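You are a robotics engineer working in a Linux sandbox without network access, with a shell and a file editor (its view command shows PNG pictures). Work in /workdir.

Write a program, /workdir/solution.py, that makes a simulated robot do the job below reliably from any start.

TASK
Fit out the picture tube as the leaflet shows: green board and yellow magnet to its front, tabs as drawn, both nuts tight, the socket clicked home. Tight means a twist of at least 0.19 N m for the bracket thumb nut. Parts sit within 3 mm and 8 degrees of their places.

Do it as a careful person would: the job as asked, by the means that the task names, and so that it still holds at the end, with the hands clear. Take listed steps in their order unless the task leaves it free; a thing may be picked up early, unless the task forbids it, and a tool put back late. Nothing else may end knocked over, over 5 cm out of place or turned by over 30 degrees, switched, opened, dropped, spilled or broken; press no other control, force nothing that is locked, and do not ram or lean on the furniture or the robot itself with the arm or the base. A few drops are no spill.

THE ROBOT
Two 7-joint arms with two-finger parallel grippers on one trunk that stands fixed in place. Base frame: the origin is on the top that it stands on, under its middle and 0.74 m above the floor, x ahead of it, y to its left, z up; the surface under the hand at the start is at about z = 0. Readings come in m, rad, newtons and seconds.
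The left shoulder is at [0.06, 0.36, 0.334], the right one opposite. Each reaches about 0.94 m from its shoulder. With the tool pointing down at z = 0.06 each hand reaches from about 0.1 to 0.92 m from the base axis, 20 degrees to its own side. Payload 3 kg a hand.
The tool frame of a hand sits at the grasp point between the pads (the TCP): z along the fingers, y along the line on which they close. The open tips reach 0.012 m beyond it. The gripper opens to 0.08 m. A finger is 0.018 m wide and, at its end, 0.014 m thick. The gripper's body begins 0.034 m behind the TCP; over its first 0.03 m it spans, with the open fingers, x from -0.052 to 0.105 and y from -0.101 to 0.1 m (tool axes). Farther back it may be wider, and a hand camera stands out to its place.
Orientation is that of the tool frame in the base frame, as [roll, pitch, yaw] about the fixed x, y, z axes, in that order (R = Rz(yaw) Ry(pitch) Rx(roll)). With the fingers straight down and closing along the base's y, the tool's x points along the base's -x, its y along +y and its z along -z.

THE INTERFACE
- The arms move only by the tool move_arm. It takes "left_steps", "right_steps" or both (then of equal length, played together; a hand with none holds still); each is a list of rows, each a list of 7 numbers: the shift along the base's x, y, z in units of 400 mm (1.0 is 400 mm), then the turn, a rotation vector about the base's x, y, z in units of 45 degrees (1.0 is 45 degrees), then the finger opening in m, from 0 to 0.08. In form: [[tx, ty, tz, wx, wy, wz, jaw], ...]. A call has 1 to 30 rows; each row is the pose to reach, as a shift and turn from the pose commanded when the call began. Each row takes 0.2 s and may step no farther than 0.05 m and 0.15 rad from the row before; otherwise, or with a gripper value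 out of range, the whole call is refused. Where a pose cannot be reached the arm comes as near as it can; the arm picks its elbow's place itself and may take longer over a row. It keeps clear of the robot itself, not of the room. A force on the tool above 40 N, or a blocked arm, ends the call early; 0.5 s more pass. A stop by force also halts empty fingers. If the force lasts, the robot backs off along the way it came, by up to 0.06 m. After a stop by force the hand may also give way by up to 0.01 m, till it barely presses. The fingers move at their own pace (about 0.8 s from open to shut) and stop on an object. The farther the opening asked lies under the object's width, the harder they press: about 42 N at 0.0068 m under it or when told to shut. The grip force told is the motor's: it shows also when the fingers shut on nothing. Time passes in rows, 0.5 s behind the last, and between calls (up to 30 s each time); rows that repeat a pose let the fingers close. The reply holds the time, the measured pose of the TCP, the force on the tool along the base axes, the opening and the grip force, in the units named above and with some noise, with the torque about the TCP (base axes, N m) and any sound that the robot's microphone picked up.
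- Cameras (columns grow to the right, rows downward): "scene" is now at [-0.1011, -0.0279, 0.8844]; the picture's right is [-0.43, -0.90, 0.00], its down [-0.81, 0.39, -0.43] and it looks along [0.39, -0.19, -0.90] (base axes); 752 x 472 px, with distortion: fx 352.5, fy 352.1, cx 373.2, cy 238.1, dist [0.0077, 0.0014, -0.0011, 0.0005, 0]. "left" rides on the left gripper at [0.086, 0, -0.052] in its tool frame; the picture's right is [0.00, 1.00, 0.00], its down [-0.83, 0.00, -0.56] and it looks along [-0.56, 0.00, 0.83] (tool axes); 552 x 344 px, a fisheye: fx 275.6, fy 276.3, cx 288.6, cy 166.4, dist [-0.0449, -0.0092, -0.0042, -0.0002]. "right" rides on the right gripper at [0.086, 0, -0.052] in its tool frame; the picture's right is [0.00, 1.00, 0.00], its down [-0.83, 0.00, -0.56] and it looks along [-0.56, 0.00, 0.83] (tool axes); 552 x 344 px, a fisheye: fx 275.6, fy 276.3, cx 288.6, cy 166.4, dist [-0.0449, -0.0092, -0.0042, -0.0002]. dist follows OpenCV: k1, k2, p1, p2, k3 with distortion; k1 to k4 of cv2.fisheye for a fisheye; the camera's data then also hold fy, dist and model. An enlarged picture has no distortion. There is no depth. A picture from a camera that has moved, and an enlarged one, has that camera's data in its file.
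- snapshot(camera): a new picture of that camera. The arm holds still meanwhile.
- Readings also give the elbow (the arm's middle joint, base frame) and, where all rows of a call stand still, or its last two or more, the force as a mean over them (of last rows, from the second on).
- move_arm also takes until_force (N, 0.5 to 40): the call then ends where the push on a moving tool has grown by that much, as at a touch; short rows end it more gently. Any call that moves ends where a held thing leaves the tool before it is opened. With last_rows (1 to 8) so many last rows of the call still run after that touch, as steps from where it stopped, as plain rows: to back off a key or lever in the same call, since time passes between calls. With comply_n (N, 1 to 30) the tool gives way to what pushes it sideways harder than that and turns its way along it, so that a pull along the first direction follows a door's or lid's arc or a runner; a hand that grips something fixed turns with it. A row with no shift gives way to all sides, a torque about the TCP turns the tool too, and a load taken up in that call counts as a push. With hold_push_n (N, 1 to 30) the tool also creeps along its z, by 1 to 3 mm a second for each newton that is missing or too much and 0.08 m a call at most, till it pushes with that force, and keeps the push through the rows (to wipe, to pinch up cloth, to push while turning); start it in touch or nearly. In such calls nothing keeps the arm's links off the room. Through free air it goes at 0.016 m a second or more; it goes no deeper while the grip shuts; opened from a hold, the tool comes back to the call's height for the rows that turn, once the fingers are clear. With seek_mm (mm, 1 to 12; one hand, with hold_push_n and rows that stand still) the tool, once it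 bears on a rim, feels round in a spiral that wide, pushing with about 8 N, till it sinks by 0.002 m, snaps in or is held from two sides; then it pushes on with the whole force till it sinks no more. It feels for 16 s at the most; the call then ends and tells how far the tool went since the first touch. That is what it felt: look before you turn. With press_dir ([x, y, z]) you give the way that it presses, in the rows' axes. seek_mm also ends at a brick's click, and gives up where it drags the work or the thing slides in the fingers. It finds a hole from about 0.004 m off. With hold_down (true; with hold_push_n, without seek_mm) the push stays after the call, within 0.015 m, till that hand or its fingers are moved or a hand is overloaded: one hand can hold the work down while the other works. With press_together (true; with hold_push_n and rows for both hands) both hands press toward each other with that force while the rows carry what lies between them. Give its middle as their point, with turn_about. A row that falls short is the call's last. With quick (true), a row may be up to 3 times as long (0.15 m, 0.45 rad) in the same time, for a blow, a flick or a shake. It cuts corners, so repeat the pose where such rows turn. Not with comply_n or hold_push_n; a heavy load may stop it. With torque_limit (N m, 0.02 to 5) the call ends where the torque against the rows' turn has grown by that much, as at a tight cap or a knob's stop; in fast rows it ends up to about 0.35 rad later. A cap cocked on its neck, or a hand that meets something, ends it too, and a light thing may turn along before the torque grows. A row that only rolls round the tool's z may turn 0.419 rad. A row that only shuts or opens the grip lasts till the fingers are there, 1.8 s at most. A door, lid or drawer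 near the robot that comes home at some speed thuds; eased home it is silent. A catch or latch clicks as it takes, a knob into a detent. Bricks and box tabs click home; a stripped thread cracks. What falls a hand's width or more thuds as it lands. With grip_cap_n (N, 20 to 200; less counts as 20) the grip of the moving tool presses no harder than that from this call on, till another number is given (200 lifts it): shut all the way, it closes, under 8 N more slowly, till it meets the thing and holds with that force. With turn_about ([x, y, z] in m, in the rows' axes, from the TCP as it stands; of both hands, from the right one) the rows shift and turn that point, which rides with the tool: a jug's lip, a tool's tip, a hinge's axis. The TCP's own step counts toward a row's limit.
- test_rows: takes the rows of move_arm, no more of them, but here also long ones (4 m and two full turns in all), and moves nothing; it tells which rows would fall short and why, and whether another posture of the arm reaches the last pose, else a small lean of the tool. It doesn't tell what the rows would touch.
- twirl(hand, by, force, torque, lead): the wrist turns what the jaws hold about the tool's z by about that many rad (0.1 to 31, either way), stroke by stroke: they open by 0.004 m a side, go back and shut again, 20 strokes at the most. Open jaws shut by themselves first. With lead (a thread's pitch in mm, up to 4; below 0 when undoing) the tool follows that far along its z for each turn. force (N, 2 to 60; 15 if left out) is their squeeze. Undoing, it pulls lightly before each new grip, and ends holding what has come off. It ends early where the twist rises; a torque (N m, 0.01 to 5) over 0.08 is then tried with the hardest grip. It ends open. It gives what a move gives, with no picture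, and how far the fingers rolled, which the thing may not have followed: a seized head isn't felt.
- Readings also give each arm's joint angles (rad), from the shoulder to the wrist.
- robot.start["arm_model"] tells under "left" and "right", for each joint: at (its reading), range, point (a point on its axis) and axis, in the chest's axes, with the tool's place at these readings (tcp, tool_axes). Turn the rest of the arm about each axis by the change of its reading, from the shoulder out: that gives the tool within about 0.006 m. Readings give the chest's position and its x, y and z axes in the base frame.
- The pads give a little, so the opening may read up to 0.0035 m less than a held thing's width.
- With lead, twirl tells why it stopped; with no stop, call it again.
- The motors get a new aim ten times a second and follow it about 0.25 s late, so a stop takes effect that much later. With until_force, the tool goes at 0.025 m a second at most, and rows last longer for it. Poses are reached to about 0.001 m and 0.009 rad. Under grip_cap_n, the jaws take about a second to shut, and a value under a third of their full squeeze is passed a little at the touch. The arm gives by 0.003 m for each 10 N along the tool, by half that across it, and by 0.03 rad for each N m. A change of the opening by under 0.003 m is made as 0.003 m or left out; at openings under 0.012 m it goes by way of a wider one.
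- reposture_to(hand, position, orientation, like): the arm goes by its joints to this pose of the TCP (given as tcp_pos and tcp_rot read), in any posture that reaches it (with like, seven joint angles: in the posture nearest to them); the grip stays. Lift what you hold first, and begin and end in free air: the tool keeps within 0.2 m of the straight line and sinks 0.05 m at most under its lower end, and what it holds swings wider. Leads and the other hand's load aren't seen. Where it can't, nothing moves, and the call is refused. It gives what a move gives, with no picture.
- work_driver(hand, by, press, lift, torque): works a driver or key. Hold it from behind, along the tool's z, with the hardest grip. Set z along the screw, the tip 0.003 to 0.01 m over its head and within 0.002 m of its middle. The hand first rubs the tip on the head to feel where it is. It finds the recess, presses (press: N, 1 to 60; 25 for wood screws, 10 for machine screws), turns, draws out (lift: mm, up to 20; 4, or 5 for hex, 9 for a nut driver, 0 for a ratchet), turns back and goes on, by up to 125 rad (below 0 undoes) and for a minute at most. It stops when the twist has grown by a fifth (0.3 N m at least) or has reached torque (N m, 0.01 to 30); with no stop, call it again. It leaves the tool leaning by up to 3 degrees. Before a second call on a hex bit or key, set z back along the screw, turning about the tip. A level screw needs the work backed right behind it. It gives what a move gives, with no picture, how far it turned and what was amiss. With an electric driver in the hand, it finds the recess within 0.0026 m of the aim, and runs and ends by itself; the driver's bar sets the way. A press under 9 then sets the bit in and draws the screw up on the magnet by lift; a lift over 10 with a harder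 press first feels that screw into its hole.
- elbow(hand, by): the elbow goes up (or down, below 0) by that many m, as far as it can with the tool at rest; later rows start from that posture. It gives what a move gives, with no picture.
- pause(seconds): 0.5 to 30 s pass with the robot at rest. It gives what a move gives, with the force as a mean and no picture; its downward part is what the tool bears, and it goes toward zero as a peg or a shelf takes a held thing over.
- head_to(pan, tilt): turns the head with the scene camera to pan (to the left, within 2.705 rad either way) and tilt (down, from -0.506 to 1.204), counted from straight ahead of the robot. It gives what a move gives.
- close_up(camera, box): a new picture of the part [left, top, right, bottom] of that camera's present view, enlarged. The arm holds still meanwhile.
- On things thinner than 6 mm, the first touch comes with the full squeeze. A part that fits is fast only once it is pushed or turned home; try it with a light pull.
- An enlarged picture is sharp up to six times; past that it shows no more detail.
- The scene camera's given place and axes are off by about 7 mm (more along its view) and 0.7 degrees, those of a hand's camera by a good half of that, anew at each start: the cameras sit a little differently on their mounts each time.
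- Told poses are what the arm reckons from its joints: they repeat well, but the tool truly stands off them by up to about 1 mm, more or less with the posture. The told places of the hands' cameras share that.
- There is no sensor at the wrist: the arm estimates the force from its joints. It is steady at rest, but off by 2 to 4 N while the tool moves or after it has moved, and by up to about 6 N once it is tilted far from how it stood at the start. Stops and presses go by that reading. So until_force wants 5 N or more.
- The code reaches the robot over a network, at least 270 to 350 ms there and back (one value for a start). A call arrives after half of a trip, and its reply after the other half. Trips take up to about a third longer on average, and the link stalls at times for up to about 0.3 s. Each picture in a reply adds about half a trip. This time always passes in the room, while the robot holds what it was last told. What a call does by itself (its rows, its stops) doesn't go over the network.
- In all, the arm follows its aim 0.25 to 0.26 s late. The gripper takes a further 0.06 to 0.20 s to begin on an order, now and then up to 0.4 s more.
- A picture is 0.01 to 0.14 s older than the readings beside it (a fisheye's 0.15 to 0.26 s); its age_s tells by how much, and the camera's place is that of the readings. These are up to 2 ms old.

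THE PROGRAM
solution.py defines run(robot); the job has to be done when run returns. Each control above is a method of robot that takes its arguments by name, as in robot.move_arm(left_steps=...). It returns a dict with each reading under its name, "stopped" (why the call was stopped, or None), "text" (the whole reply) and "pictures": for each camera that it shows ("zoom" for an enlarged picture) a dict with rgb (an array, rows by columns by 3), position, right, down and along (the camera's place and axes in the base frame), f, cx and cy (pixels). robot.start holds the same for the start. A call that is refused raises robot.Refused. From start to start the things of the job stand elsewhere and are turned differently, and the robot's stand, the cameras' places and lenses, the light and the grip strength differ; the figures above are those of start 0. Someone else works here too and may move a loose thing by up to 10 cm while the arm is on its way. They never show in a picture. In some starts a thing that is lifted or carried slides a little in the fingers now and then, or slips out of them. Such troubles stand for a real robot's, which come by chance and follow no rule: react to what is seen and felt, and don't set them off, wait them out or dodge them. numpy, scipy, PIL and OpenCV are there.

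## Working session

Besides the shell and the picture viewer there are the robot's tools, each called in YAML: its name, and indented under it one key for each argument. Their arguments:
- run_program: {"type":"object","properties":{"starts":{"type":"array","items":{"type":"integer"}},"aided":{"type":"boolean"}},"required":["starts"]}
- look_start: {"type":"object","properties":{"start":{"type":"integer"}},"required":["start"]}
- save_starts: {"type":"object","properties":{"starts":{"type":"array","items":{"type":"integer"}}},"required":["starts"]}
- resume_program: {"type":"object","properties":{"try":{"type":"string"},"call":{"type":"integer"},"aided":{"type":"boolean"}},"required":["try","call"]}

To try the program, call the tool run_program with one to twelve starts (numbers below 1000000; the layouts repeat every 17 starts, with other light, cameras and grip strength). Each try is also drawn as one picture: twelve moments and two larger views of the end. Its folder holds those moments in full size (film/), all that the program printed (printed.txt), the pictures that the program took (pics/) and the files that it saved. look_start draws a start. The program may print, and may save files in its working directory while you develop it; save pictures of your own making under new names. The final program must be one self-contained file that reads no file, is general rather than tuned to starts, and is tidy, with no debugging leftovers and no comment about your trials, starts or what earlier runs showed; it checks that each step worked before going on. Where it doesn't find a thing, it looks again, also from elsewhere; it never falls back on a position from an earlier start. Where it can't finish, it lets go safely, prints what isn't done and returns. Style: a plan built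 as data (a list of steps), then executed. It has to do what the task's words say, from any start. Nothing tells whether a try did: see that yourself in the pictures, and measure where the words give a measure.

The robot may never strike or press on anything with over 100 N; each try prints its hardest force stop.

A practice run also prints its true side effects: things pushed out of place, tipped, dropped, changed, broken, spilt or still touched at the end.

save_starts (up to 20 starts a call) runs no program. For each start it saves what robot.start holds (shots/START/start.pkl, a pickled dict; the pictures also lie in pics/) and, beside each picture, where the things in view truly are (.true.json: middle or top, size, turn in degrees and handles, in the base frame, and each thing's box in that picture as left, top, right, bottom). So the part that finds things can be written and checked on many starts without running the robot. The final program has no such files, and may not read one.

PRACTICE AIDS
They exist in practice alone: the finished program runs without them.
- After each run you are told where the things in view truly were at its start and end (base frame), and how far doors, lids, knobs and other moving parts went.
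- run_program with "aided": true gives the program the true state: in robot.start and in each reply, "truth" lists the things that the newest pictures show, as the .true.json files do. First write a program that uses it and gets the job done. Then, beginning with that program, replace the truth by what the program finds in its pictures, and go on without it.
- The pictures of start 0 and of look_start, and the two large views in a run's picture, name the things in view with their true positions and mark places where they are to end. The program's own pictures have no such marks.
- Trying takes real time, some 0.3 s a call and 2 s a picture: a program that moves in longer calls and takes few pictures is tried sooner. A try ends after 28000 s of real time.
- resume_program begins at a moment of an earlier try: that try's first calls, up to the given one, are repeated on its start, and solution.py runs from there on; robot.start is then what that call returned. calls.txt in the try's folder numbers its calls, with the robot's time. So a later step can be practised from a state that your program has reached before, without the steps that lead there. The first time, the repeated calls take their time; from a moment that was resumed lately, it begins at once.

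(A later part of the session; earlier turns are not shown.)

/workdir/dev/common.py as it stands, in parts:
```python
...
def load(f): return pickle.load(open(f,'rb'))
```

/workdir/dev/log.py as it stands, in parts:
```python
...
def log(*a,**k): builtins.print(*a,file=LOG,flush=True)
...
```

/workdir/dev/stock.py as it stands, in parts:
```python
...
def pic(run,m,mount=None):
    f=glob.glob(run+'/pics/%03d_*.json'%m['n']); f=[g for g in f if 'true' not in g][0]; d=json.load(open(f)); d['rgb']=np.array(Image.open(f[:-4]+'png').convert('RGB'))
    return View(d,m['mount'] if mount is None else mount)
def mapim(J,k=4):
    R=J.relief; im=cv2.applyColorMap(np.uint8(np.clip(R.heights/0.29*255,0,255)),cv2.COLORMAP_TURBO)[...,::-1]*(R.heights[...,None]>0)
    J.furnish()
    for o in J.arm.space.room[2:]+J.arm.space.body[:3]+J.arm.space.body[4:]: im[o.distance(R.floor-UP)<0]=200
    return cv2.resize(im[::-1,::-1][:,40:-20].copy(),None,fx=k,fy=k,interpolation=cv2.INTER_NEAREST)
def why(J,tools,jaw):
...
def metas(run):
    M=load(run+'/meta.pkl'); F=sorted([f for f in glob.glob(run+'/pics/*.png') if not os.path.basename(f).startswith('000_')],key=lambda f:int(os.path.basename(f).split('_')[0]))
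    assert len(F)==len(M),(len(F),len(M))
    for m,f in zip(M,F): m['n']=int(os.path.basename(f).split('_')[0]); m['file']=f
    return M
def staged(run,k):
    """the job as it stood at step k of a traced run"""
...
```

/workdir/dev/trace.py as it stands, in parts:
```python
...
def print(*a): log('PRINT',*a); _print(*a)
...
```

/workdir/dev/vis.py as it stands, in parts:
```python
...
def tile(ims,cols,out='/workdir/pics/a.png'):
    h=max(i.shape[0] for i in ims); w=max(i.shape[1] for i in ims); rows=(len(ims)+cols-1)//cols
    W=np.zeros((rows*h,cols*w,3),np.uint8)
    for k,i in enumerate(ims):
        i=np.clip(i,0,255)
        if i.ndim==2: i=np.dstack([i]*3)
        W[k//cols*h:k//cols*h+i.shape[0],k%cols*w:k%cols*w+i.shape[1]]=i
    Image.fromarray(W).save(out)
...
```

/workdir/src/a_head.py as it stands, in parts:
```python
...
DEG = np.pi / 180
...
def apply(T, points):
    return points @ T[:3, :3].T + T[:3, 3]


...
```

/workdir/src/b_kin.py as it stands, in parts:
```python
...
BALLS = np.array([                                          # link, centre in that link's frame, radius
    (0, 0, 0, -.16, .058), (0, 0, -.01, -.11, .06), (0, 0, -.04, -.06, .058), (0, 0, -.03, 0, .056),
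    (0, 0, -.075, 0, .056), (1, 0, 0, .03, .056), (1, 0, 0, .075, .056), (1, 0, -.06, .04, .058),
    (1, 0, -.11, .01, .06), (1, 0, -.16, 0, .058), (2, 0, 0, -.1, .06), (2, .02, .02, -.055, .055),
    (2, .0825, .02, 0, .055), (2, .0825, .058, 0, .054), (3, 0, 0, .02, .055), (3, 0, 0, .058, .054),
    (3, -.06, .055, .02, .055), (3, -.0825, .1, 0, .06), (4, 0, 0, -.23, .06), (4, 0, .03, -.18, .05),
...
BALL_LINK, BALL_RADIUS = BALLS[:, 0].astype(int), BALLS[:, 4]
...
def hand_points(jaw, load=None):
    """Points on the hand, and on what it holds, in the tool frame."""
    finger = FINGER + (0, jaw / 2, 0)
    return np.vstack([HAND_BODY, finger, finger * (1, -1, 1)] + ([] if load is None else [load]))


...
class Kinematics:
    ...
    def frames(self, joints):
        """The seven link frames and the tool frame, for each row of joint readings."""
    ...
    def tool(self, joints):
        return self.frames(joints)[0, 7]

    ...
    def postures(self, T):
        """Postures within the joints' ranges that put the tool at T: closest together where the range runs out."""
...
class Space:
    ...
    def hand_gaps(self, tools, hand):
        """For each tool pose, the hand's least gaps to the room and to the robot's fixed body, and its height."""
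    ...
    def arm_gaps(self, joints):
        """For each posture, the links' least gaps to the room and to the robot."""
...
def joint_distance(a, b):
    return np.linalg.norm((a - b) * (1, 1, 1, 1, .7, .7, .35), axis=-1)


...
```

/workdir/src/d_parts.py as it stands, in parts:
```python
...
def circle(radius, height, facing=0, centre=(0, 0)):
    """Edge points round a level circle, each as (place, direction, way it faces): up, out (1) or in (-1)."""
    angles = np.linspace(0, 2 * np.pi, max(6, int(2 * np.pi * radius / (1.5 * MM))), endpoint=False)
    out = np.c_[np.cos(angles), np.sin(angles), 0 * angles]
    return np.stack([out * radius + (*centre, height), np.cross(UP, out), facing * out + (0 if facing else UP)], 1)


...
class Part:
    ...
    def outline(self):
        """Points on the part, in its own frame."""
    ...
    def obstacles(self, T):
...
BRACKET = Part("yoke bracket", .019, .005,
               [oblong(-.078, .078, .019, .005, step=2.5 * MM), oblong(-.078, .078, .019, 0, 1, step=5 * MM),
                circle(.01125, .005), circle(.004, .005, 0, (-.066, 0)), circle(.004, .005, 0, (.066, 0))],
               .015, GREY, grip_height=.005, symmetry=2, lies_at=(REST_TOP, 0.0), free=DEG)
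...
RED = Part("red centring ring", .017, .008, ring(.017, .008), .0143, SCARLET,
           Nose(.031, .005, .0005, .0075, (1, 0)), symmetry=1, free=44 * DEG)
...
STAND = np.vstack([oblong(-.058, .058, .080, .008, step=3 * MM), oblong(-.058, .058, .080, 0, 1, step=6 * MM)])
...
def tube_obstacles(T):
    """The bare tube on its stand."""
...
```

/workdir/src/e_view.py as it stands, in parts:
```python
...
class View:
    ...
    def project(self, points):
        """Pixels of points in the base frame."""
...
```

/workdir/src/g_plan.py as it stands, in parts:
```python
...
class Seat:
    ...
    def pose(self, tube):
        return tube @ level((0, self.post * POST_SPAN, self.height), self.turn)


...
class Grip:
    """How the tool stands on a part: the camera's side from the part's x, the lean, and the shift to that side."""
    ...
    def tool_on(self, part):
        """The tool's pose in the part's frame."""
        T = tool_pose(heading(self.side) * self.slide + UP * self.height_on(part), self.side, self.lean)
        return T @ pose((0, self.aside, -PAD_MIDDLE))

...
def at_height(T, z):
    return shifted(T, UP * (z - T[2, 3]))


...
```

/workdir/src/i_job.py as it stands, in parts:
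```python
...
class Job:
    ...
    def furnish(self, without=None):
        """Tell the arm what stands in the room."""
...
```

```bash
cd /workdir; f(){ sed -n "$2,$3p" runs/064_start$1/log.txt | grep -v "snapshot\|close_up" | sed 's/ q=\[.*\]//; s/move_a //' | cut -c1-${4:-190}; }; echo == 1009; f 1009 338 372; echo == 1003; f 1003 340 392; echo; f 1003 490 530
```

```text
== 1009
pick rubber cushion ring(381.1 -399.6 0.0) az 0.0 tilt 0.0 score 0.120 side 150 lean 20 slide 0.000
approach rubber cushion ring(381.1 -399.6 0.0) az 0.0 tilt 0.0 (382.0 -400.1 15.4) az 150.0 tilt 160.0 0.058 (420.9 -80.5 75.4) az 150.0 tilt 160.0
   #43 t=103 (25.4) p=[0.2832, -0.363, 0.2218] w=0.0579 g=0 F=[0.3, -0.5, 1.1] Tz=-0.01 
   #44 repost t=106 (4.1) p=[0.3819, -0.401, 0.0751] w=0.0579 g=0 F=[-0.8, -0.3, 1.7] Tz=0.09 
look_at rubber cushion ring(381.1 -399.6 0.0) az 0.0 tilt 0.0
     fit <genexpr> share 0.83 (381.9 -399.7 0.8) az 0.0 tilt 0.0
     fit <genexpr> share 0.37 (380.3 -399.0 0.1) az 0.0 tilt 0.0
     sightings rubber cushion ring ['0.83 (381.9 -399.7 0.8) az 0.0 tilt 0.0', '0.37 (380.3 -399.0 0.1) az 0.0 tilt 0.0']
   #46 t=109 (2.3) p=[0.3822, -0.4001, 0.0354] w=0.0579 g=0 F=[0.0, -1.4, 3.3] Tz=0.02 
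   #47 t=111 (3.7) p=[0.3832, -0.3998, 0.0156] w=0.0579 g=0 F=[-0.1, -0.3, 3.0] Tz=0.09 
   #48 t=113 (2.9) p=[0.3833, -0.3997, 0.0157] w=0.0397 g=3 F=[0.2, -0.6, 2.6] Tz=0.08 
   #49 t=115 (3.5) p=[0.3836, -0.3992, 0.0756] w=0.0397 g=3 F=[-0.2, -0.2, 1.4] Tz=0.11 
lay_down (420.0 -80.0 0.0) az 0.0 tilt 0.0
   #50 repost t=117 (5.1) p=[0.3748, -0.3377, 0.2037] w=0.0400 g=4 F=[0.0, -1.3, 0.6] Tz=0.03 
   #51 repost t=120 (5.5) p=[0.4212, -0.0809, 0.076] w=0.0397 g=4 F=[0.1, 0.3, 1.3] Tz=0.03 
   #52 t=121 (2.1) p=[0.421, -0.0814, 0.0461] w=0.0397 g=4 F=[-0.5, -0.6, 1.9] Tz=0.1 
   #53 t=124 (6.4) p=[0.4208, -0.0804, 0.0153] w=0.0397 g=4 F=[0.5, -1.2, 5.4] Tz=0.09 
release
   #54 t=125 (3.7) p=[0.4205, -0.0805, 0.0143] w=0.0579 g=0 F=[-1.0, -0.2, 2.8] Tz=0.1 stopped in row 1 (right hand): the force on the tool passed its limit at 40 N (the readings are from af
   #55 t=127 (2.5) p=[0.421, -0.0798, 0.0744] w=0.0579 g=0 F=[-0.9, -1.1, 1.5] Tz=-0.01 
ways rubber cushion ring rubber cushion ring(420.0 -80.0 0.0) az 0.0 tilt 0.0
pick rubber cushion ring(420.0 -80.0 0.0) az 0.0 tilt 0.0 score 0.223 side 0 lean 35 slide 0.000
approach rubber cushion ring(420.0 -80.0 0.0) az 0.0 tilt 0.0 (418.7 -78.9 16.0) az -40.0 tilt 145.0 0.058 (258.9 -401.3 196.0) az 153.4 tilt 145.0
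   #56 t=130 (2.5) p=[0.4211, -0.0798, 0.0745] w=0.0579 g=0 F=[-1.0, -1.2, 1.5] Tz=-0.01 
   #57 repost t=132 (3.2) p=[0.4063, -0.0954, 0.0619] w=0.0579 g=0 F=[-0.7, -0.1, 2.7] Tz=0.11 
   #58 repost t=134 (3.9) p=[0.4194, -0.0785, 0.0759] w=0.0579 g=0 F=[-2.0, -1.1, -1.2] Tz=0.23 
look_at rubber cushion ring(420.0 -80.0 0.0) az 0.0 tilt 0.0
     fit <genexpr> share 0.83 (420.8 -79.7 1.1) az 0.0 tilt 0.0
     sightings rubber cushion ring ['0.83 (420.8 -79.7 1.1) az 0.0 tilt 0.0']
   #60 t=137 (2.7) p=[0.4193, -0.0787, 0.0356] w=0.0579 g=0 F=[-1.9, -0.3, 0.2] Tz=0.27 
   #61 t=140 (2.2) p=[0.419, -0.0786, 0.0165] w=0.0579 g=0 F=[-1.6, -1.4, 0.4] Tz=0.19 
   #62 t=141 (4.5) p=[0.4189, -0.0787, 0.0164] w=0.0397 g=3 F=[-1.9, -1.3, 0.1] Tz=0.21 
   #63 t=143 (3.0) p=[0.4193, -0.0789, 0.0765] w=0.0397 g=4 F=[-1.8, -0.2, -0.7] Tz=0.13 
== 1003
   #45 repost t=112 (4.5) p=[0.5368, -0.5471, 0.4544] w=0.0581 g=0 F=[0.0, -0.3, 0.3] Tz=-0.03 
   #46 repost t=115 (3.4) p=[0.4426, -0.4715, 0.295] w=0.0581 g=0 F=[0.2, -1.4, 0.0] Tz=0.12 
   #47 repost t=117 (2.9) p=[0.4036, -0.334, 0.0758] w=0.0581 g=0 F=[-0.5, -1.6, 1.2] Tz=0.15 
look_at rubber cushion ring(404.3 -336.1 0.0) az 0.0 tilt 0.0
     fit <genexpr> share 0.79 (405.3 -335.7 -0.2) az 0.0 tilt 0.0
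     sightings rubber cushion ring ['0.79 (405.3 -335.7 -0.2) az 0.0 tilt 0.0']
   #49 t=120 (3.9) p=[0.4053, -0.3347, 0.0356] w=0.0581 g=0 F=[-0.6, -0.1, 0.7] Tz=0.19 
   #50 t=123 (2.4) p=[0.4052, -0.3338, 0.0168] w=0.0581 g=0 F=[0.2, 0.1, 0.4] Tz=0.24 
   #51 t=124 (2.4) p=[0.4052, -0.3339, 0.0167] w=0.0385 g=6 F=[0.0, 0.1, 0.5] Tz=0.15 stopped in row 4 (right hand): the held thing left the tool; the commanded pose is now the measured one
   #52 t=126 (3.7) p=[0.4052, -0.3339, 0.0167] w=0.0466 g=0 F=[0.1, 0.0, 0.6] Tz=0.14 
   #53 t=128 (3.8) p=[0.4052, -0.3339, 0.0168] w=0.0389 g=5 F=[-0.1, -0.1, 0.9] Tz=0.13 
   #54 t=129 (2.3) p=[0.4054, -0.3342, 0.0766] w=0.0389 g=5 F=[-0.2, -2.2, 0.2] Tz=-0.04 
  cpu 3 s
   #55 repost t=132 (6.5) p=[0.2904, -0.4177, 0.197] w=0.0389 g=5 F=[0.9, -0.8, -0.4] Tz=-0.14 
thread rubber cushion ring (255.9 -400.2 68.0) az 153.4 tilt 0.0 [0. 0.]
gauge_hold
     fit <genexpr> share 0.61 (288.1 -416.7 179.5) az 153.4 tilt 0.2
     fit <genexpr> share 0.80 (289.1 -417.2 177.5) az 153.4 tilt 4.0
     fit <genexpr> share 0.79 (289.1 -417.2 177.5) az 153.4 tilt 4.0
  -> held (289.1 -417.2 177.5) az 153.4 tilt 4.0 truth ([0.288, -0.416, 0.185], -11.0, 0)
gauge_tube
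     fit gauge_tube share 0.75 (256.6 -400.4 0.2) az -180.0 tilt 0.0
  -> tube (256.5 -400.1 0.0) az -180.0 tilt 0.0 truth ([0.257, -0.4, 0.086], -90.0)
   #59 t=135 (2.6) p=[0.2589, -0.4005, 0.2006] w=0.0389 g=5 F=[-0.8, -1.6, -0.5] Tz=-0.24 
   #60 t=137 (3.5) p=[0.26, -0.4012, 0.1872] w=0.0389 g=5 F=[0.3, -1.7, 1.3] Tz=0.03 
   #61 t=139 (4.2) p=[0.2594, -0.401, 0.179] w=0.0403 g=11 F=[0.8, -3.2, 0.6] Tz=-0.14 stopped in row 5 (right hand): the force on the tool changed by as much as was asked; the commanded pos
   #62 t=140 (3.4) p=[0.2587, -0.4008, 0.1968] w=0.0400 g=40 F=[0.6, -1.8, -0.2] Tz=-0.36 stopped in row 1 (right hand): the held thing left the tool; the commanded pose is now the measured 
   #63 t=141 (2.5) p=[0.2916, -0.4174, 0.1987] w=0.0400 g=40 F=[-1.1, -1.7, 0.5] Tz=-0.29 
thread rubber cushion ring (255.9 -400.2 68.0) az 153.4 tilt 0.0 [0. 0.]
gauge_hold
     fit <genexpr> share 0.79 (288.7 -416.7 181.4) az 153.5 tilt 0.2
     fit <genexpr> share 0.80 (288.0 -416.3 183.4) az 153.5 tilt 2.3
     fit <genexpr> share 0.80 (288.0 -416.3 183.4) az 153.5 tilt 2.3
  -> held (288.7 -416.7 181.4) az 153.5 tilt 0.2 truth ([0.289, -0.416, 0.187], -11.0, 3)
gauge_tube
     fit gauge_tube share 0.78 (256.6 -400.5 0.1) az -180.0 tilt 0.0
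  -> tube (256.5 -400.4 0.0) az -180.0 tilt 0.0 truth ([0.257, -0.4, 0.086], -90.0)
   #67 t=145 (2.3) p=[0.2602, -0.4015, 0.1996] w=0.0400 g=40 F=[-0.6, -1.9, 0.5] Tz=-0.22 
   #68 t=147 (3.4) p=[0.2588, -0.4008, 0.1854] w=0.0400 g=41 F=[-0.4, -1.5, 0.5] Tz=0.23 
   #69 t=148 (5.8) p=[0.2597, -0.4014, 0.1789] w=0.0400 g=40 F=[0.1, -3.1, 0.9] Tz=-0.14 stopped in row 4 (right hand): the force on the tool changed by as much as was asked; the commanded p
   #70 t=149 (2.0) p=[0.2594, -0.4012, 0.1991] w=0.0400 g=40 F=[2.2, -1.0, 0.0] Tz=-0.05 
   #71 t=151 (2.4) p=[0.2927, -0.4182, 0.1972] w=0.0400 g=40 F=[-0.3, -1.9, -0.6] Tz=-0.23 
thread rubber cushion ring (255.9 -400.2 68.0) az 153.4 tilt 0.0 [0.0007 0.    ]
gauge_hold
     fit <genexpr> share 0.77 (288.7 -417.3 180.3) az 153.0 tilt 0.5

look_at yoke bracket(313.3 -539.5 14.0) az -40.9 tilt 0.0
     fit <genexpr> share 0.73 (313.5 -540.3 13.6) az 138.6 tilt 0.0
     fit <genexpr> share 0.52 (319.7 -545.9 11.7) az 138.6 tilt 0.0
     fit <genexpr> share 0.48 (325.7 -551.1 11.7) az 138.6 tilt 0.0
     fit <genexpr> share 0.50 (307.3 -534.9 11.9) az 138.6 tilt 0.0
     sightings yoke bracket ['0.73 (313.5 -540.3 13.6) az 138.6 tilt 0.0', '0.52 (319.7 -545.9 11.7) az 138.6 tilt 0.0']
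   #121 t=246 (3.6) p=[0.3645, -0.5853, 0.0385] w=0.0536 g=0 F=[0.3, -1.5, 1.7] Tz=-0.1 
   #122 t=248 (2.3) p=[0.3645, -0.5847, 0.0219] w=0.0536 g=0 F=[0.6, -2.1, 1.8] Tz=-0.1 
   #123 t=250 (4.8) p=[0.3646, -0.5847, 0.0219] w=0.0377 g=42 F=[0.7, -1.9, 2.0] Tz=-0.1 
   #124 t=251 (2.9) p=[0.3645, -0.5842, 0.0818] w=0.0377 g=42 F=[-0.9, -1.2, -0.7] Tz=-0.29 
  cpu 7 s
   #125 repost t=253 (3.8) p=[0.4305, -0.5481, 0.2125] w=0.0377 g=41 F=[-0.2, -1.0, -1.2] Tz=-0.1 
   #126 repost t=256 (7.7) p=[0.2072, -0.4679, 0.1881] w=0.0377 g=42 F=[0.7, 0.2, -2.0] Tz=-0.1 
thread yoke bracket (256.1 -400.1 108.0) az 90.0 tilt 0.0 [0. 0.]
gauge_hold
     fit <genexpr> share 0.70 (206.9 -400.9 181.3) az 89.9 tilt 8.0
     fit <genexpr> share 0.70 (206.9 -400.9 181.3) az 89.9 tilt 8.0
     fit <genexpr> share 0.71 (206.9 -401.1 181.7) az 90.0 tilt 9.6
  -> held (206.9 -400.9 181.3) az 89.9 tilt 8.0 truth ([0.207, -0.401, 0.184], -90.0, 1)
gauge_tube
     fit gauge_tube share 0.09 (255.0 -399.5 0.0) az 179.7 tilt 0.0
PRINT fit the yoke bracket: the tube's pins weren't seen
back_off
   #130 t=260 (4.6) p=[0.207, -0.4675, 0.2147] w=0.0377 g=41 F=[0.0, -0.5, -0.9] Tz=-0.23 
lay_down
free_spots
   #131 repost t=263 (6.5) p=[0.3266, -0.4934, 0.2983] w=0.0377 g=42 F=[-0.7, -2.9, -1.0] Tz=-0.17 
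   #132 repost t=266 (8.1) p=[0.4134, -0.1736, 0.2458] w=0.0377 g=42 F=[-0.9, 0.0, 1.1] Tz=0.08 
   #133 repost t=269 (4.9) p=[0.4114, -0.1617, 0.0683] w=0.0377 g=42 F=[-1.7, -2.5, 0.2] Tz=0.23 
   #134 t=270 (2.1) p=[0.4123, -0.1611, 0.0384] w=0.0377 g=42 F=[-0.6, -2.0, 1.8] Tz=0.17 
   #135 t=272 (5.1) p=[0.4117, -0.1615, 0.0191] w=0.0377 g=41 F=[-0.3, -1.4, 2.0] Tz=0.13 stopped in row 9 (right hand): the force on the tool changed by as much as was asked; the commanded 
release
   #136 t=274 (2.0) p=[0.4126, -0.1618, 0.0202] w=0.0533 g=0 F=[2.4, -3.1, 3.7] Tz=0.1 
   #137 t=276 (1.6) p=[0.4111, -0.162, 0.0794] w=0.0536 g=0 F=[-1.0, -2.3, -0.9] Tz=0.11 
fit yoke bracket
fetch yoke bracket
take_stock
```

```bash
cd /workdir; f(){ sed -n "$2,$3p" runs/064_start$1/log.txt | grep -v "snapshot\|close_up" | sed 's/ q=\[.*\]//; s/move_a //' | cut -c1-${4:-170}; }; f 1003 392 490 | grep -v "fit <\|sightings"; python3 - <<'E'
import pickle
M=pickle.load(open('/workdir/runs/064_start1003/meta.pkl','rb')); last=None
for m in M:
    t=m['truth'].get('picture tube'); k=t and (t['centre'],t['yaw'])
    if k!=last: print(m['n'],m['who'],k); last=k
E
```

```text
  -> held (288.7 -417.3 180.3) az 153.0 tilt 0.5 truth ([0.289, -0.417, 0.185], -12.0, 3)
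gauge_tube
     fit gauge_tube share 0.79 (256.4 -400.6 0.1) az -180.0 tilt 0.0
  -> tube (256.4 -400.4 0.0) az -180.0 tilt 0.0 truth ([0.257, -0.4, 0.086], -90.0)
   #75 t=154 (3.6) p=[0.2589, -0.4006, 0.1991] w=0.0400 g=40 F=[-0.8, -1.7, 0.6] Tz=-0.15 
   #76 t=156 (4.0) p=[0.2596, -0.4013, 0.1844] w=0.0400 g=40 F=[0.1, -2.8, 1.4] Tz=-0.11 
   #77 t=160 (9.1) p=[0.2598, -0.4013, 0.1348] w=0.0400 g=40 F=[-0.4, -1.2, 1.4] Tz=-0.13 
release
   #78 t=162 (2.0) p=[0.2598, -0.4013, 0.1349] w=0.0577 g=0 F=[-0.4, -1.3, 1.5] Tz=-0.13 
   #79 t=163 (2.1) p=[0.2598, -0.4007, 0.2067] w=0.0577 g=0 F=[0.9, -2.0, 1.8] Tz=-0.17 
inspect rubber cushion ring
sight rubber cushion ring [0.068]
  -> seen (255.6 -399.8 69.9) az -180.0 tilt 0.0 truth ([0.256, -0.4, 0.072], -11.0, 0)
STEP 5 fit the deflection yoke call 80
fit deflection yoke
fetch deflection yoke
ways deflection yoke deflection yoke(170.5 -203.1 0.0) az 122.0 tilt 0.0
pick deflection yoke(170.5 -203.1 0.0) az 122.0 tilt 0.0 score 0.069 side 33 lean 45 slide 0.000
approach deflection yoke(170.5 -203.1 0.0) az 122.0 tilt 0.0 (172.5 -204.0 29.1) az 155.3 tilt 135.0 0.062 (258.1 -399.2 209.1) az -146.6 tilt 135.0
   #84 t=167 (1.7) p=[0.2598, -0.4008, 0.2065] w=0.0618 g=0 F=[0.7, -2.2, 1.7] Tz=-0.18 
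   #85 repost t=171 (3.6) p=[0.2465, -0.286, 0.3007] w=0.0618 g=0 F=[0.1, -1.9, 2.0] Tz=0.06 
   #86 repost t=174 (4.1) p=[0.1728, -0.2037, 0.0895] w=0.0618 g=0 F=[1.2, -3.1, 1.2] Tz=-0.14 
look_at deflection yoke(170.5 -203.1 0.0) az 122.0 tilt 0.0
   #89 t=177 (1.5) p=[0.1724, -0.2034, 0.0726] w=0.0618 g=0 F=[0.9, -2.5, 1.4] Tz=0.05 
   #90 t=181 (4.5) p=[0.1731, -0.2032, 0.029] w=0.0618 g=0 F=[0.9, -2.3, -0.3] Tz=-0.11 
   #91 t=183 (3.4) p=[0.173, -0.2032, 0.029] w=0.0455 g=42 F=[0.8, -2.3, -0.4] Tz=-0.11 
   #92 t=184 (2.9) p=[0.1729, -0.2033, 0.0892] w=0.0455 g=42 F=[1.0, -1.7, -1.5] Tz=-0.21 
  cpu 1 s
   #93 repost t=186 (4.9) p=[0.2401, -0.2786, 0.1586] w=0.0455 g=41 F=[-1.0, -2.4, -0.6] Tz=-0.24 
   #94 repost t=188 (4.3) p=[0.2968, -0.3741, 0.2094] w=0.0455 g=42 F=[-0.7, -1.5, -0.5] Tz=-0.14 
thread deflection yoke (256.4 -400.4 76.0) az -180.0 tilt 0.0 [0. 0.]
gauge_hold
  -> held (294.3 -375.2 180.6) az -179.4 tilt 0.1 truth ([0.295, -0.375, 0.196], -90.0, 0)
gauge_tube
     fit gauge_tube share 0.72 (255.8 -400.3 0.1) az -180.0 tilt 0.0
  -> tube (256.1 -400.1 0.0) az -180.0 tilt 0.0 truth ([0.257, -0.4, 0.086], -90.0)
   #98 t=191 (3.7) p=[0.2581, -0.3985, 0.2101] w=0.0455 g=42 F=[-0.3, -2.3, 0.0] Tz=-0.09 
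   #99 t=193 (3.7) p=[0.2585, -0.3993, 0.1975] w=0.0455 g=42 F=[-0.1, -1.4, 0.5] Tz=0.12 
   #100 t=199 (11.0) p=[0.2587, -0.3993, 0.1315] w=0.0455 g=42 F=[-0.4, -3.2, 2.1] Tz=0.1 
release
   #101 t=200 (3.8) p=[0.2587, -0.3993, 0.1315] w=0.0614 g=0 F=[-0.3, -3.0, 3.4] Tz=0.07 
   #102 t=202 (1.8) p=[0.2589, -0.3986, 0.2179] w=0.0614 g=0 F=[-0.7, -2.9, 0.0] Tz=-0.12 
inspect deflection yoke
sight deflection yoke [0.076]
  -> seen (256.3 -400.4 75.9) az -180.0 tilt 0.0 truth ([0.257, -0.4, 0.092], -90.0, 0)
STEP 6 fit the yoke bracket call 103
fit yoke bracket
fetch yoke bracket
ways yoke bracket yoke bracket(313.3 -539.5 14.0) az 4.1 tilt 0.0
places_for yoke bracket(313.3 -539.5 14.0) az 4.1 tilt 0.0
pick yoke bracket(313.3 -539.5 14.0) az 4.1 tilt 0.0 score 0.080 side 0 lean 20 slide 0.062
approach yoke bracket(313.3 -539.5 14.0) az 4.1 tilt 0.0 (374.1 -535.2 21.8) az 4.1 tilt 160.0 0.054 (359.3 -579.5 67.8) az -40.9 tilt 160.0
   #104 t=206 (3.5) p=[0.2591, -0.3985, 0.2181] w=0.0536 g=0 F=[-0.8, -2.6, 0.6] Tz=-0.16 
   #105 repost t=210 (4.7) p=[0.4556, -0.4998, 0.2554] w=0.0536 g=0 F=[-1.5, 0.0, 0.5] Tz=0.13 
   #106 repost t=214 (5.5) p=[0.3741, -0.5348, 0.0815] w=0.0536 g=0 F=[0.1, 0.8, -1.1] Tz=-0.06 
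look_at yoke bracket(313.3 -539.5 14.0) az 4.1 tilt 0.0
   #108 t=219 (4.7) p=[0.3741, -0.5353, 0.0388] w=0.0536 g=0 F=[-0.1, 0.8, 0.4] Tz=0.06 
   #109 t=222 (2.0) p=[0.3746, -0.5353, 0.0217] w=0.0536 g=0 F=[-1.5, 0.6, -0.1] Tz=0.12 
   #110 t=224 (4.3) p=[0.3746, -0.5353, 0.0218] w=0.0377 g=42 F=[-1.3, 0.6, 0.1] Tz=0.12 
   #111 t=225 (3.0) p=[0.3742, -0.5349, 0.0819] w=0.0377 g=42 F=[0.2, -0.9, -1.7] Tz=0.03 
lay_down (313.3 -539.5 14.0) az -40.9 tilt 0.0
   #112 repost t=227 (5.2) p=[0.3588, -0.58, 0.0817] w=0.0377 g=42 F=[0.3, 0.1, -1.3] Tz=0.11 
   #113 t=228 (2.7) p=[0.3593, -0.5797, 0.0521] w=0.0377 g=42 F=[0.0, -1.2, -0.7] Tz=0.16 
   #114 t=231 (7.1) p=[0.3597, -0.58, 0.0216] w=0.0377 g=42 F=[0.6, -0.9, 3.4] Tz=0.09 
release
   #115 t=233 (2.5) p=[0.3596, -0.58, 0.0207] w=0.0536 g=0 F=[0.2, -0.3, 0.6] Tz=0.15 
   #116 t=234 (1.6) p=[0.3597, -0.5802, 0.0805] w=0.0536 g=0 F=[0.5, -0.8, -0.4] Tz=0.0 
ways yoke bracket yoke bracket(313.3 -539.5 14.0) az -40.9 tilt 0.0
pick yoke bracket(313.3 -539.5 14.0) az -40.9 tilt 0.0 score 0.080 side 0 lean 40 slide -0.066
approach yoke bracket(313.3 -539.5 14.0) az -40.9 tilt 0.0 (364.6 -584.0 21.3) az 139.1 tilt 140.0 0.054 (256.1 -468.1 187.3) az 90.0 tilt 140.0
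   #117 t=236 (2.5) p=[0.36, -0.5801, 0.0803] w=0.0536 g=0 F=[0.5, -0.6, -0.4] Tz=-0.01 
   #118 repost t=238 (3.0) p=[0.3743, -0.6165, 0.0882] w=0.0536 g=0 F=[0.2, -0.5, -0.3] Tz=-0.18 
   #119 repost t=241 (3.0) p=[0.3644, -0.5842, 0.0809] w=0.0536 g=0 F=[1.3, -2.4, 0.6] Tz=-0.22 
look_at yoke bracket(313.3 -539.5 14.0) az -40.9 tilt 0.0
4 look_round ([0.257, -0.4, 0.086], -90.0)
128 gauge_hold ([0.24, -0.384, 0.086], -95.0)
226 sight ([0.24, -0.385, 0.086], -95.0)
298 sight ([0.24, -0.386, 0.086], -95.0)
354 sight ([0.24, -0.385, 0.086], -95.0)
359 sight ([0.24, -0.385, 0.086], -96.0)
374 sight ([0.24, -0.385, 0.086], -95.0)
```

```bash
cd /workdir; f(){ sed -n "$2,$3p" runs/064_start$1/log.txt | grep -v "snapshot\|close_up" | sed 's/ q=\[.*\]//; s/move_a //' | cut -c1-${4:-170}; }; f 1003 770 782; echo; f 1003 1352 1368; echo == 42; f 42 822 866;  echo == 36; f 36 1568 1582; echo == 1016; f 1016 335 352
```

```text
   #169 repost t=351 (3.9) p=[0.4169, -0.487, 0.3108] w=0.0536 g=0 F=[0.0, -1.3, 0.3] Tz=0.04 
   #170 repost t=353 (2.4) p=[0.2907, -0.2118, 0.2286] w=0.0536 g=0 F=[1.0, -1.5, -0.3] Tz=-0.15 
   #171 repost t=356 (3.1) p=[0.4152, -0.1573, 0.0763] w=0.0536 g=0 F=[0.4, -1.4, 1.1] Tz=0.05 
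look_at yoke bracket(378.4 -220.5 0.0) az 60.0 tilt 0.0
     fit <genexpr> share 0.75 (379.0 -220.1 -0.3) az 60.0 tilt 0.0
     fit <genexpr> share 0.53 (382.5 -214.2 -2.1) az 60.0 tilt 0.0
     fit <genexpr> share 0.51 (375.0 -227.3 -2.0) az 60.0 tilt 0.0
     fit <genexpr> share 0.50 (371.5 -233.4 -2.3) az 59.9 tilt 0.0
     sightings yoke bracket ['0.75 (379.0 -220.1 -0.3) az 60.0 tilt 0.0', '0.53 (382.5 -214.2 -2.1) az 60.0 tilt 0.0']
PRINT fit the yoke bracket: the yoke bracket lies otherwise than it seemed
back_off
   #173 t=361 (3.1) p=[0.4154, -0.1563, 0.0957] w=0.0536 g=0 F=[-1.3, -1.1, 2.1] Tz=0.1 

free_spots
pick red centring ring(402.7 -434.5 0.0) az 129.5 tilt 0.0 score 0.120 side 20 lean 20 slide 0.000
approach red centring ring(402.7 -434.5 0.0) az 129.5 tilt 0.0 (403.6 -435.0 15.4) az 149.5 tilt 160.0 0.05 (401.7 -434.8 75.4) az 20.0 tilt 160.0
   #407 t=927 (1.5) p=[0.2501, -0.2705, 0.1355] w=0.0500 g=0 F=[-0.9, -0.9, 0.4] Tz=-0.01 
   #408 repost t=930 (2.1) p=[0.4239, -0.2867, 0.1593] w=0.0500 g=0 F=[-1.9, 0.9, -1.8] Tz=-0.22 
   #409 repost t=933 (2.3) p=[0.4177, -0.4685, 0.1567] w=0.0500 g=0 F=[0.0, -0.3, -0.1] Tz=0.09 
   #410 repost t=935 (1.9) p=[0.4035, -0.435, 0.0749] w=0.0500 g=0 F=[0.2, -2.3, 0.6] Tz=0.16 
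look_at red centring ring(402.7 -434.5 0.0) az 129.5 tilt 0.0
     fit <genexpr> share 0.74 (403.1 -434.1 0.3) az 130.0 tilt 0.0
     fit <genexpr> share 0.28 (400.5 -433.4 -0.4) az 125.0 tilt 0.0
     fit <genexpr> share 0.26 (397.5 -433.4 0.1) az 120.0 tilt 0.0
     sightings red centring ring ['0.74 (403.1 -434.1 0.3) az 130.5 tilt 0.0', '0.28 (400.5 -433.4 -0.4) az 126.5 tilt 0.0']
   #412 t=938 (2.2) p=[0.4039, -0.4346, 0.036] w=0.0500 g=0 F=[0.0, -1.6, 0.3] Tz=-0.04 
   #413 t=940 (2.2) p=[0.4045, -0.4345, 0.0225] w=0.0500 g=0 F=[-0.9, -2.1, 1.6] Tz=-0.09 stopped in row 7 (right hand): the force on the tool changed by as much as was a
PRINT fit the red centring ring: the hand met something beside the red centring ring
back_off
== 42
drag bracket thumb nut(151.9 -421.8 0.0) az 0.0 tilt 0.0 Choice(score=np.float64(0.03842165687442159), grip=None, sta
approach bracket thumb nut(151.9 -421.8 0.0) az 0.0 tilt 0.0 (136.0 -478.3 27.0) az -16.0 tilt 156.0 0.08
   #187 t=403 (15.9) p=[0.2592, -0.4165, 0.206] w=0.0801 g=0 F=[1.4, 0.3, 0.4] Tz=-0.2 
   #188 repost t=406 (3.1) p=[0.2262, -0.5926, 0.2224] w=0.0801 g=0 F=[2.0, 0.6, 1.4] Tz=0.07 
   #189 repost t=409 (2.2) p=[0.0144, -0.7065, 0.252] w=0.0801 g=0 F=[1.3, 1.7, 1.1] Tz=-0.05 
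   #190 repost t=411 (2.3) p=[0.0443, -0.7248, 0.2056] w=0.0801 g=0 F=[1.0, 0.5, 1.1] Tz=-0.1 
   #191 repost t=413 (2.3) p=[0.0675, -0.5051, 0.1401] w=0.0801 g=0 F=[3.1, -2.3, 0.0] Tz=-0.07 
   #192 repost t=415 (1.9) p=[0.1363, -0.4785, 0.0871] w=0.0801 g=0 F=[0.3, -2.0, 2.2] Tz=-0.14 
look_at bracket thumb nut(151.9 -421.8 0.0) az 0.0 tilt 0.0
     fit <genexpr> share 0.64 (152.9 -422.0 -0.5) az 0.0 tilt 0.0
     fit <genexpr> share 0.20 (161.4 -435.8 -0.2) az 0.0 tilt 0.0
     fit <genexpr> share 0.24 (159.8 -429.1 -0.2) az 0.0 tilt 0.0
     sightings bracket thumb nut ['0.64 (152.9 -422.0 -0.5) az 0.0 tilt 0.0', '0.24 (159.8 -429.1 -0.2) az 0.0 tilt 0.0']
   #194 t=417 (1.6) p=[0.1368, -0.4779, 0.0339] w=0.0801 g=0 F=[-0.1, -1.5, 2.8] Tz=-0.05 
   #195 t=418 (0.8) p=[0.1397, -0.468, 0.0339] w=0.0801 g=0 F=[1.7, -2.5, 0.9] Tz=-0.19 
   #196 t=421 (3.9) p=[0.141, -0.4672, 0.0281] w=0.0801 g=0 F=[3.6, -1.4, 4.9] Tz=-0.2 stopped in row 11 (right hand): the force on the tool changed by as much as was ask
   #197 t=424 (3.9) p=[0.1312, -0.4992, 0.0282] w=0.0801 g=0 F=[3.0, 3.6, 7.7] Tz=0.05 
   #198 t=425 (1.5) p=[0.1309, -0.5003, 0.0581] w=0.0801 g=0 F=[0.6, -1.4, 0.8] Tz=-0.18 
look_at bracket thumb nut(144.2 -452.3 0.0) az 0.0 tilt 0.0
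     fit <genexpr> share 0.67 (142.6 -453.1 -0.4) az 0.0 tilt 0.0
     fit <genexpr> share 0.27 (153.2 -465.8 0.3) az 0.0 tilt 0.0
     sightings bracket thumb nut ['0.67 (142.6 -453.1 -0.4) az 0.0 tilt 0.0', '0.27 (153.2 -465.8 0.3) az 0.0 tilt 0.0']
ways bracket thumb nut-1 bracket thumb nut(142.6 -453.1 0.0) az 0.0 tilt 0.0
places_for bracket thumb nut(142.6 -453.1 0.0) az 0.0 tilt 0.0
free_spots
pick bracket thumb nut(142.6 -453.1 0.0) az 0.0 tilt 0.0 score 0.072 side 89 lean 43 slide -0.000
approach bracket thumb nut(142.6 -453.1 0.0) az 0.0 tilt 0.0 (160.9 -455.5 15.9) az 89.2 tilt 137.2 0.07269002272618601 (398.3 -142.4 75.9) az 89.2 tilt 137.2
   #210 t=445 (2.0) p=[0.1312, -0.5007, 0.0578] w=0.0731 g=0 F=[1.9, -0.3, 1.1] Tz=-0.05 
   #211 repost t=450 (6.0) p=[0.2136, -0.5793, 0.152] w=0.0731 g=0 F=[0.0, 1.0, -1.4] Tz=0.06 
   #212 repost t=453 (3.6) p=[0.3972, -0.5738, 0.2305] w=0.0731 g=0 F=[0.2, 1.2, 0.5] Tz=-0.14 
   #213 repost t=456 (2.4) p=[0.16, -0.4555, 0.0758] w=0.0731 g=0 F=[3.5, 1.3, 2.0] Tz=0.36 
look_at bracket thumb nut(142.6 -453.1 0.0) az 0.0 tilt 0.0
     fit <genexpr> share 0.80 (143.0 -451.8 -0.7) az 0.0 tilt 0.0
     fit <genexpr> share 0.23 (144.7 -449.6 -0.1) az 0.0 tilt 0.0
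     fit <genexpr> share 0.19 (143.9 -442.7 -0.0) az 0.0 tilt 0.0
     sightings bracket thumb nut ['0.80 (143.0 -451.8 -0.7) az 0.0 tilt 0.0', '0.23 (144.7 -449.6 -0.1) az 0.0 tilt 0.0']
   #215 t=457 (1.3) p=[0.1614, -0.455, 0.0685] w=0.0731 g=0 F=[3.0, 0.9, 2.6] Tz=0.38  right hand out of reach, approached as far as the arm can: row 1 (row 1: the arm wo
   #216 t=458 (1.6) p=[0.1613, -0.455, 0.0685] w=0.0731 g=0 F=[2.9, 0.8, 2.7] Tz=0.36  right hand out of reach, approached as far as the arm can: row 1 (row 1: the arm wo
PRINT fit the right bracket thumb nut: the hand met something beside the bracket thumb nut
back_off
   #217 t=459 (1.0) p=[0.1612, -0.4551, 0.0708] w=0.0731 g=0 F=[2.4, -0.7, -0.6] Tz=0.25  right hand out of reach, approached as far as the arm can: row 1 (row 1: the arm
fit bracket thumb nut-1
== 36
sight bracket thumb nut-1 [0.113  0.1148 0.1165 0.1182 0.12  ]
     fit <genexpr> share 0.30 (256.6 -384.1 113.1) az -179.8 tilt 0.0
     fit <genexpr> share 0.30 (256.0 -384.2 115.0) az -179.8 tilt 0.0
     fit <genexpr> share 0.23 (256.6 -384.1 116.8) az -179.8 tilt 0.0
     fit <genexpr> share 0.24 (256.7 -384.0 118.8) az -179.8 tilt 0.0
     fit <genexpr> share 0.28 (255.8 -384.8 120.6) az -179.8 tilt 0.0
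  -> seen False truth ([0.253, -0.384, 0.12], -91.0, 0)
   #395 t=935 (1.3) p=[0.2532, -0.3852, 0.1356] w=0.0416 g=0 F=[1.5, 0.0, 0.0] Tz=0.11 
   #396 t=937 (1.7) p=[0.2531, -0.3851, 0.1353] w=0.0416 g=0 F=[1.7, 0.1, 0.4] Tz=0.14 
   #397 t=939 (1.3) p=[0.2567, -0.3345, 0.1348] w=0.0416 g=0 F=[1.1, -1.6, 1.1] Tz=0.02 
PRINT tighten the right bracket thumb nut: the nut isn't on its stud
back_off
   #398 t=941 (1.4) p=[0.2563, -0.3343, 0.1539] w=0.0416 g=0 F=[0.2, -1.5, -1.2] Tz=-0.07 
tighten bracket thumb nut-1
== 1016
   #49 repost t=114 (8.0) p=[0.2664, -0.3149, 0.1072] w=0.0580 g=0 F=[0.1, 1.1, 1.4] Tz=0.11 
   #50 repost t=117 (6.0) p=[0.305, -0.2732, 0.0826] w=0.0580 g=0 F=[-1.0, 1.2, 1.3] Tz=0.14 
   #51 repost t=121 (4.2) p=[0.179, -0.1975, 0.3311] w=0.0580 g=0 F=[-0.4, 0.2, 0.2] Tz=-0.12 
   #52 repost t=124 (5.9) p=[-0.106, -0.2609, 0.3622] w=0.0580 g=0 F=[-0.3, 0.6, -0.1] Tz=0.01 
   #53 repost t=127 (2.6) p=[-0.0866, -0.2224, 0.1644] w=0.0580 g=0 F=[-0.3, 1.2, 0.5] Tz=-0.03 
   #54 repost t=128 (2.1) p=[0.0225, -0.1789, 0.0757] w=0.0580 g=0 F=[-1.1, 0.0, -0.9] Tz=-0.03 
look_at rubber cushion ring(23.4 -180.2 0.0) az 0.0 tilt 0.0
     fit <genexpr> share 0.78 (24.5 -181.1 0.6) az 0.0 tilt 0.0
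     sightings rubber cushion ring ['0.78 (24.5 -181.1 0.6) az 0.0 tilt 0.0']
   #57 t=132 (2.7) p=[0.0235, -0.1807, 0.0364] w=0.0580 g=0 F=[-0.5, -0.1, 0.6] Tz=0.01 
   #58 t=134 (3.0) p=[0.0223, -0.179, 0.0157] w=0.0580 g=0 F=[-0.6, 0.3, 1.1] Tz=-0.21 
   #59 t=136 (3.3) p=[0.0223, -0.179, 0.0159] w=0.0400 g=5 F=[-0.8, 0.5, 1.8] Tz=-0.2 
   #60 t=137 (3.8) p=[0.0229, -0.1804, 0.0757] w=0.0400 g=4 F=[0.5, 0.1, -0.6] Tz=-0.39 
  cpu 6 s
PRINT fit the rubber cushion ring: the arm can't get there
back_off
   #61 t=156 (30.8) p=[0.0231, -0.1795, 0.0952] w=0.0400 g=4 F=[-1.1, -0.5, -0.4] Tz=-0.19 
```

```bash
cd /workdir; cat > dev/g2.py <<'E'
exec(open('/workdir/dev/stock.py').read())
import re
J=staged('064_start1003',6); S=J.arm.space; kin=J.arm.kin
L=open(J.run+'/log.txt').read().split('\n')
Q={}
for l in L:
    m=re.match(r'\s+#(\d+) repost.*q=(\[.*?\])',l)
    if m: Q[int(m[1])]=np.array(eval(m[2]))
tube=tube_obstacles(J.tube)+[o for s in J.fitted for o in s.part.obstacles(s.pose(J.tube))]
S.furnish(tube)
for n in (105,106,112,118,119,125,126): print(n,Q[n])
def near(q,T):
    P=kin.postures(T); return P[joint_distance(P,q).argmin()]
for a,b in [(105,106),(106,112),(112,118),(118,119),(119,125),(125,126)]:
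    q=np.linspace(Q[a],Q[b],30); F=kin.frames(q)
    load=apply(np.linalg.inv(Grip(0,40*DEG,-.066,.014).tool_on(BRACKET)),BRACKET.outline()) if a>=119 else None
    r,o=S.arm_gaps(q); h=S.hand_gaps(F[:,7],hand_points(.054,load))[0]
    print(a,b,'arm %.0f hand %.0f at %d'%(r.min()*1000,h.min()*1000,h.argmin()))
for n,z in [(106,.0217),(112,.0207),(119,.0219)]:
    T=at_height(kin.tool(Q[n]),z); q=near(Q[n],T); print(n,S.arm_gaps([q])[0],S.hand_gaps(T[None],hand_points(.054))[0])
J=staged('064_start1003',11); S=J.arm.space; J.furnish(without=[t for t in J.things if t.part is RED][0])
T=at_height(kin.tool(Q[410]),.0225); q=near(Q[410],T); print(Q[410],q,S.arm_gaps([q]),S.hand_gaps(T[None],hand_points(.05)), why(J,[T],.05))
F=kin.frames(q); print(((F[:, BALL_LINK, :3, :3] @ BALLS[:, 1:4, None])[..., 0] + F[:, BALL_LINK][..., :3, 3])[0,14:])
tile([mapim(J)],1)
E
OMP_NUM_THREADS=1 python3 dev/g2.py; python3 - <<'E'
import pickle,glob,numpy as np
for r in sorted(glob.glob('/workdir/runs/06[24]_start*')):
    try: M=pickle.load(open(r+'/meta.pkl','rb'))
    except: continue
    last={}; out=[]
    for m in M:
        for k,t in m['truth'].items():
            c=np.array(t['centre'])
            if k in last and c[2]<.1 and m['who'] in('look_round','look_at','gauge_hold','gauge_tube') and abs(c[2]-last[k][0][2])<.003 and np.linalg.norm(c-last[k][0])>.008 and k in('deflection yoke','picture tube','bracket rest','picture tube leaflet'): out.append('%s #%d %.0f mm %.0f deg'%(k,m['n'],1000*np.linalg.norm(c-last[k][0]),t['yaw']-last[k][1]))
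            last[k]=(c,t['yaw'])
    print(r[-13:],out)
E
```

```text
105 [ 0.38 -0.5  -0.74  2.75 -0.99  0.64 -1.41]
106 [ 1.51 -0.36 -2.42  2.64 -2.07 -0.08 -2.1 ]
112 [ 1.43 -0.27 -2.33  2.68 -2.07  0.13 -1.32]
118 [ 1.13 -0.85 -1.85  2.4  -0.98  1.17 -0.61]
119 [ 1.35 -0.83 -2.03  2.25 -0.62  1.37  0.58]
125 [ 1.21 -0.64 -1.71  2.22 -0.28  1.4   0.51]
126 [-0.   -1.23 -1.35  2.98 -0.6   1.44  1.24]
105 106 arm 60 hand 50 at 29
106 112 arm 60 hand 50 at 0
112 118 arm 60 hand 60 at 0
118 119 arm 60 hand 60 at 0
119 125 arm 60 hand 7 at 0
125 126 arm 60 hand 13 at 14
106 [0.056] [0.028]
112 [0.059] [0.045]
119 [0.06] [0.025]
s/062_start35 []
s/062_start36 []
s/062_start37 []
s/062_start38 ['deflection yoke #136 87 mm 0 deg', 'deflection yoke #271 431 mm 13 deg']
s/062_start39 ['deflection yoke #118 343 mm -139 deg']
s/062_start40 ['deflection yoke #110 342 mm 58 deg']
s/062_start41 ['deflection yoke #86 176 mm -212 deg']
s/062_start42 []
s/062_start43 []
s/062_start47 []
s/062_start48 []
s/062_start50 []
064_start1001 []
064_start1003 ['deflection yoke #128 23 mm -6 deg', 'picture tube #128 23 mm -5 deg']
064_start1009 ['deflection yoke #103 342 mm 57 deg']
064_start1013 ['deflection yoke #86 172 mm 22 deg']
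064_start1014 ['deflection yoke #66 59 mm 7 deg']
064_start1015 []
064_start1016 []
064_start1017 []
s/064_start36 ['deflection yoke #146 129 mm 15 deg']
s/064_start38 ['deflection yoke #73 62 mm -1 deg']
s/064_start42 ['deflection yoke #71 56 mm -6 deg']
s/064_start47 []Traceback (most recent call last):
  File "/workdir/dev/g2.py", line 21, in <module>
    J=staged('064_start1003',11); S=J.arm.space; J.furnish(without=[t for t in J.things if t.part is RED][0])
  File "<string>", line 50, in staged
TypeError: 'numpy.ndarray' object is not callable
```

View /workdir/runs/064_start1003/film.png

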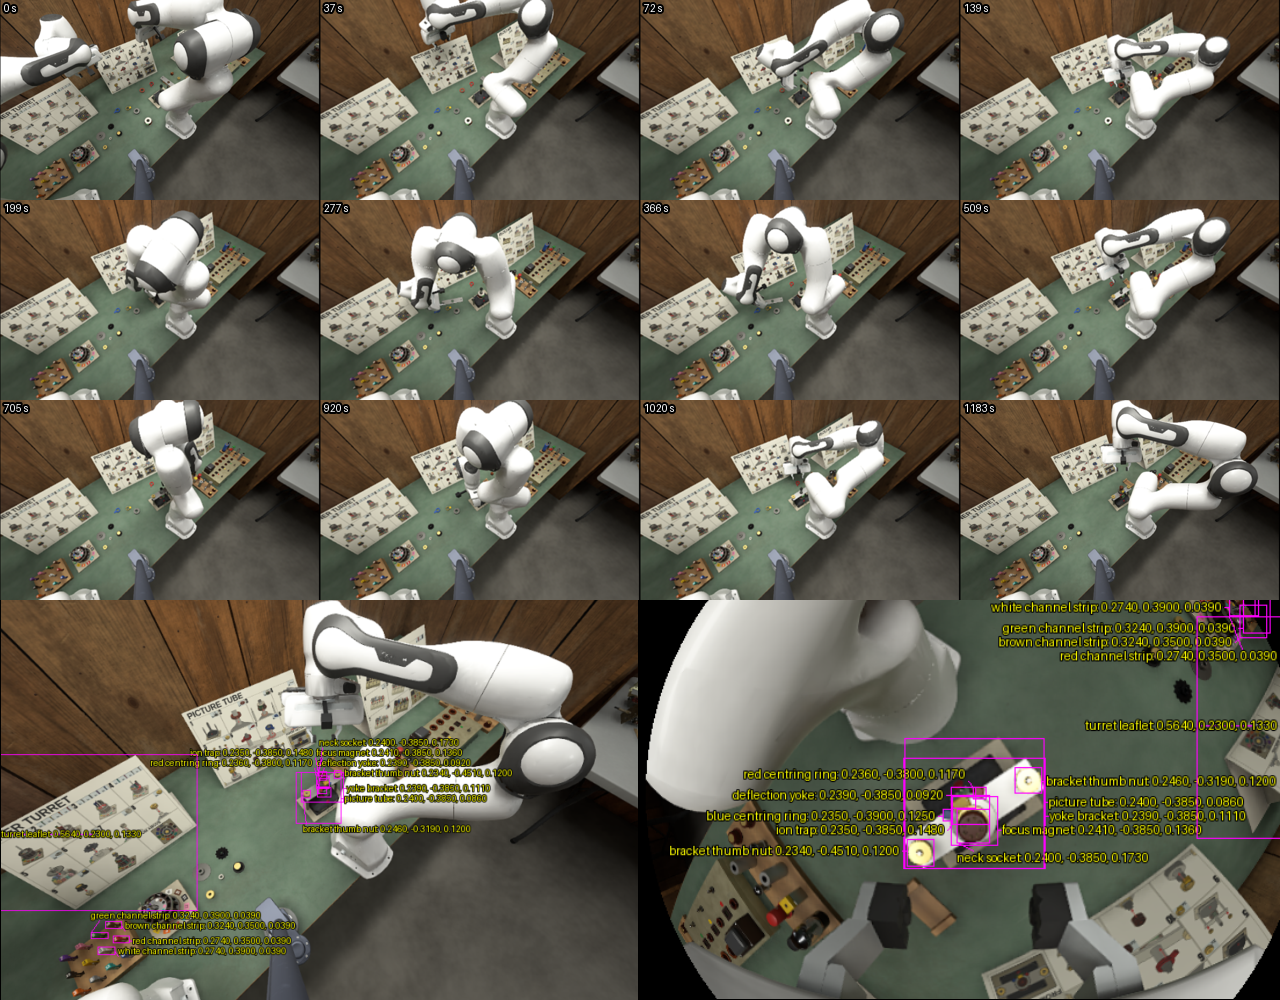

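```bash
cd /workdir; ls runs/064_start1003/pics | grep "^1[012]"; cat > dev/g3.py <<'E'
exec(open('/workdir/dev/stock.py').read())
J=staged('064_start1003',6); M=metas(J.run); ims=[]
E=np.vstack([STAND,circle(.0055,.108,0,(0,.066)),circle(.0055,.108,0,(0,-.066)),circle(.0055,.008,0,(0,.066))])
for m in M:
    if 104<m['n']<130:
        v=pic(J.run,m); im=v.rgb.astype(np.uint8).copy()
        for q in v.project(apply(J.tube,E[:,0])): cv2.circle(im,tuple(np.rint(q).astype(int)),1,(0,255,255),-1)
        cv2.putText(im,'%d %s'%(m['n'],m['who']),(3,14),0,.5,(255,255,0),1); ims.append(cv2.resize(im,(450,450)))
tile(ims,3)
E
OMP_NUM_THREADS=1 python3 dev/g3.py; grep -n "^12[56]\| 12[56] " runs/064_start1003/calls.txt | cut -c1-400
```

```text
107_zoom.json
107_zoom.png
116_zoom.json
116_zoom.png
117_zoom.json
117_zoom.png
118_zoom.json
118_zoom.png
125_zoom.json
125_zoom.png
125:125 253.2 s reposture_to
126:126 256.2 s reposture_to
```

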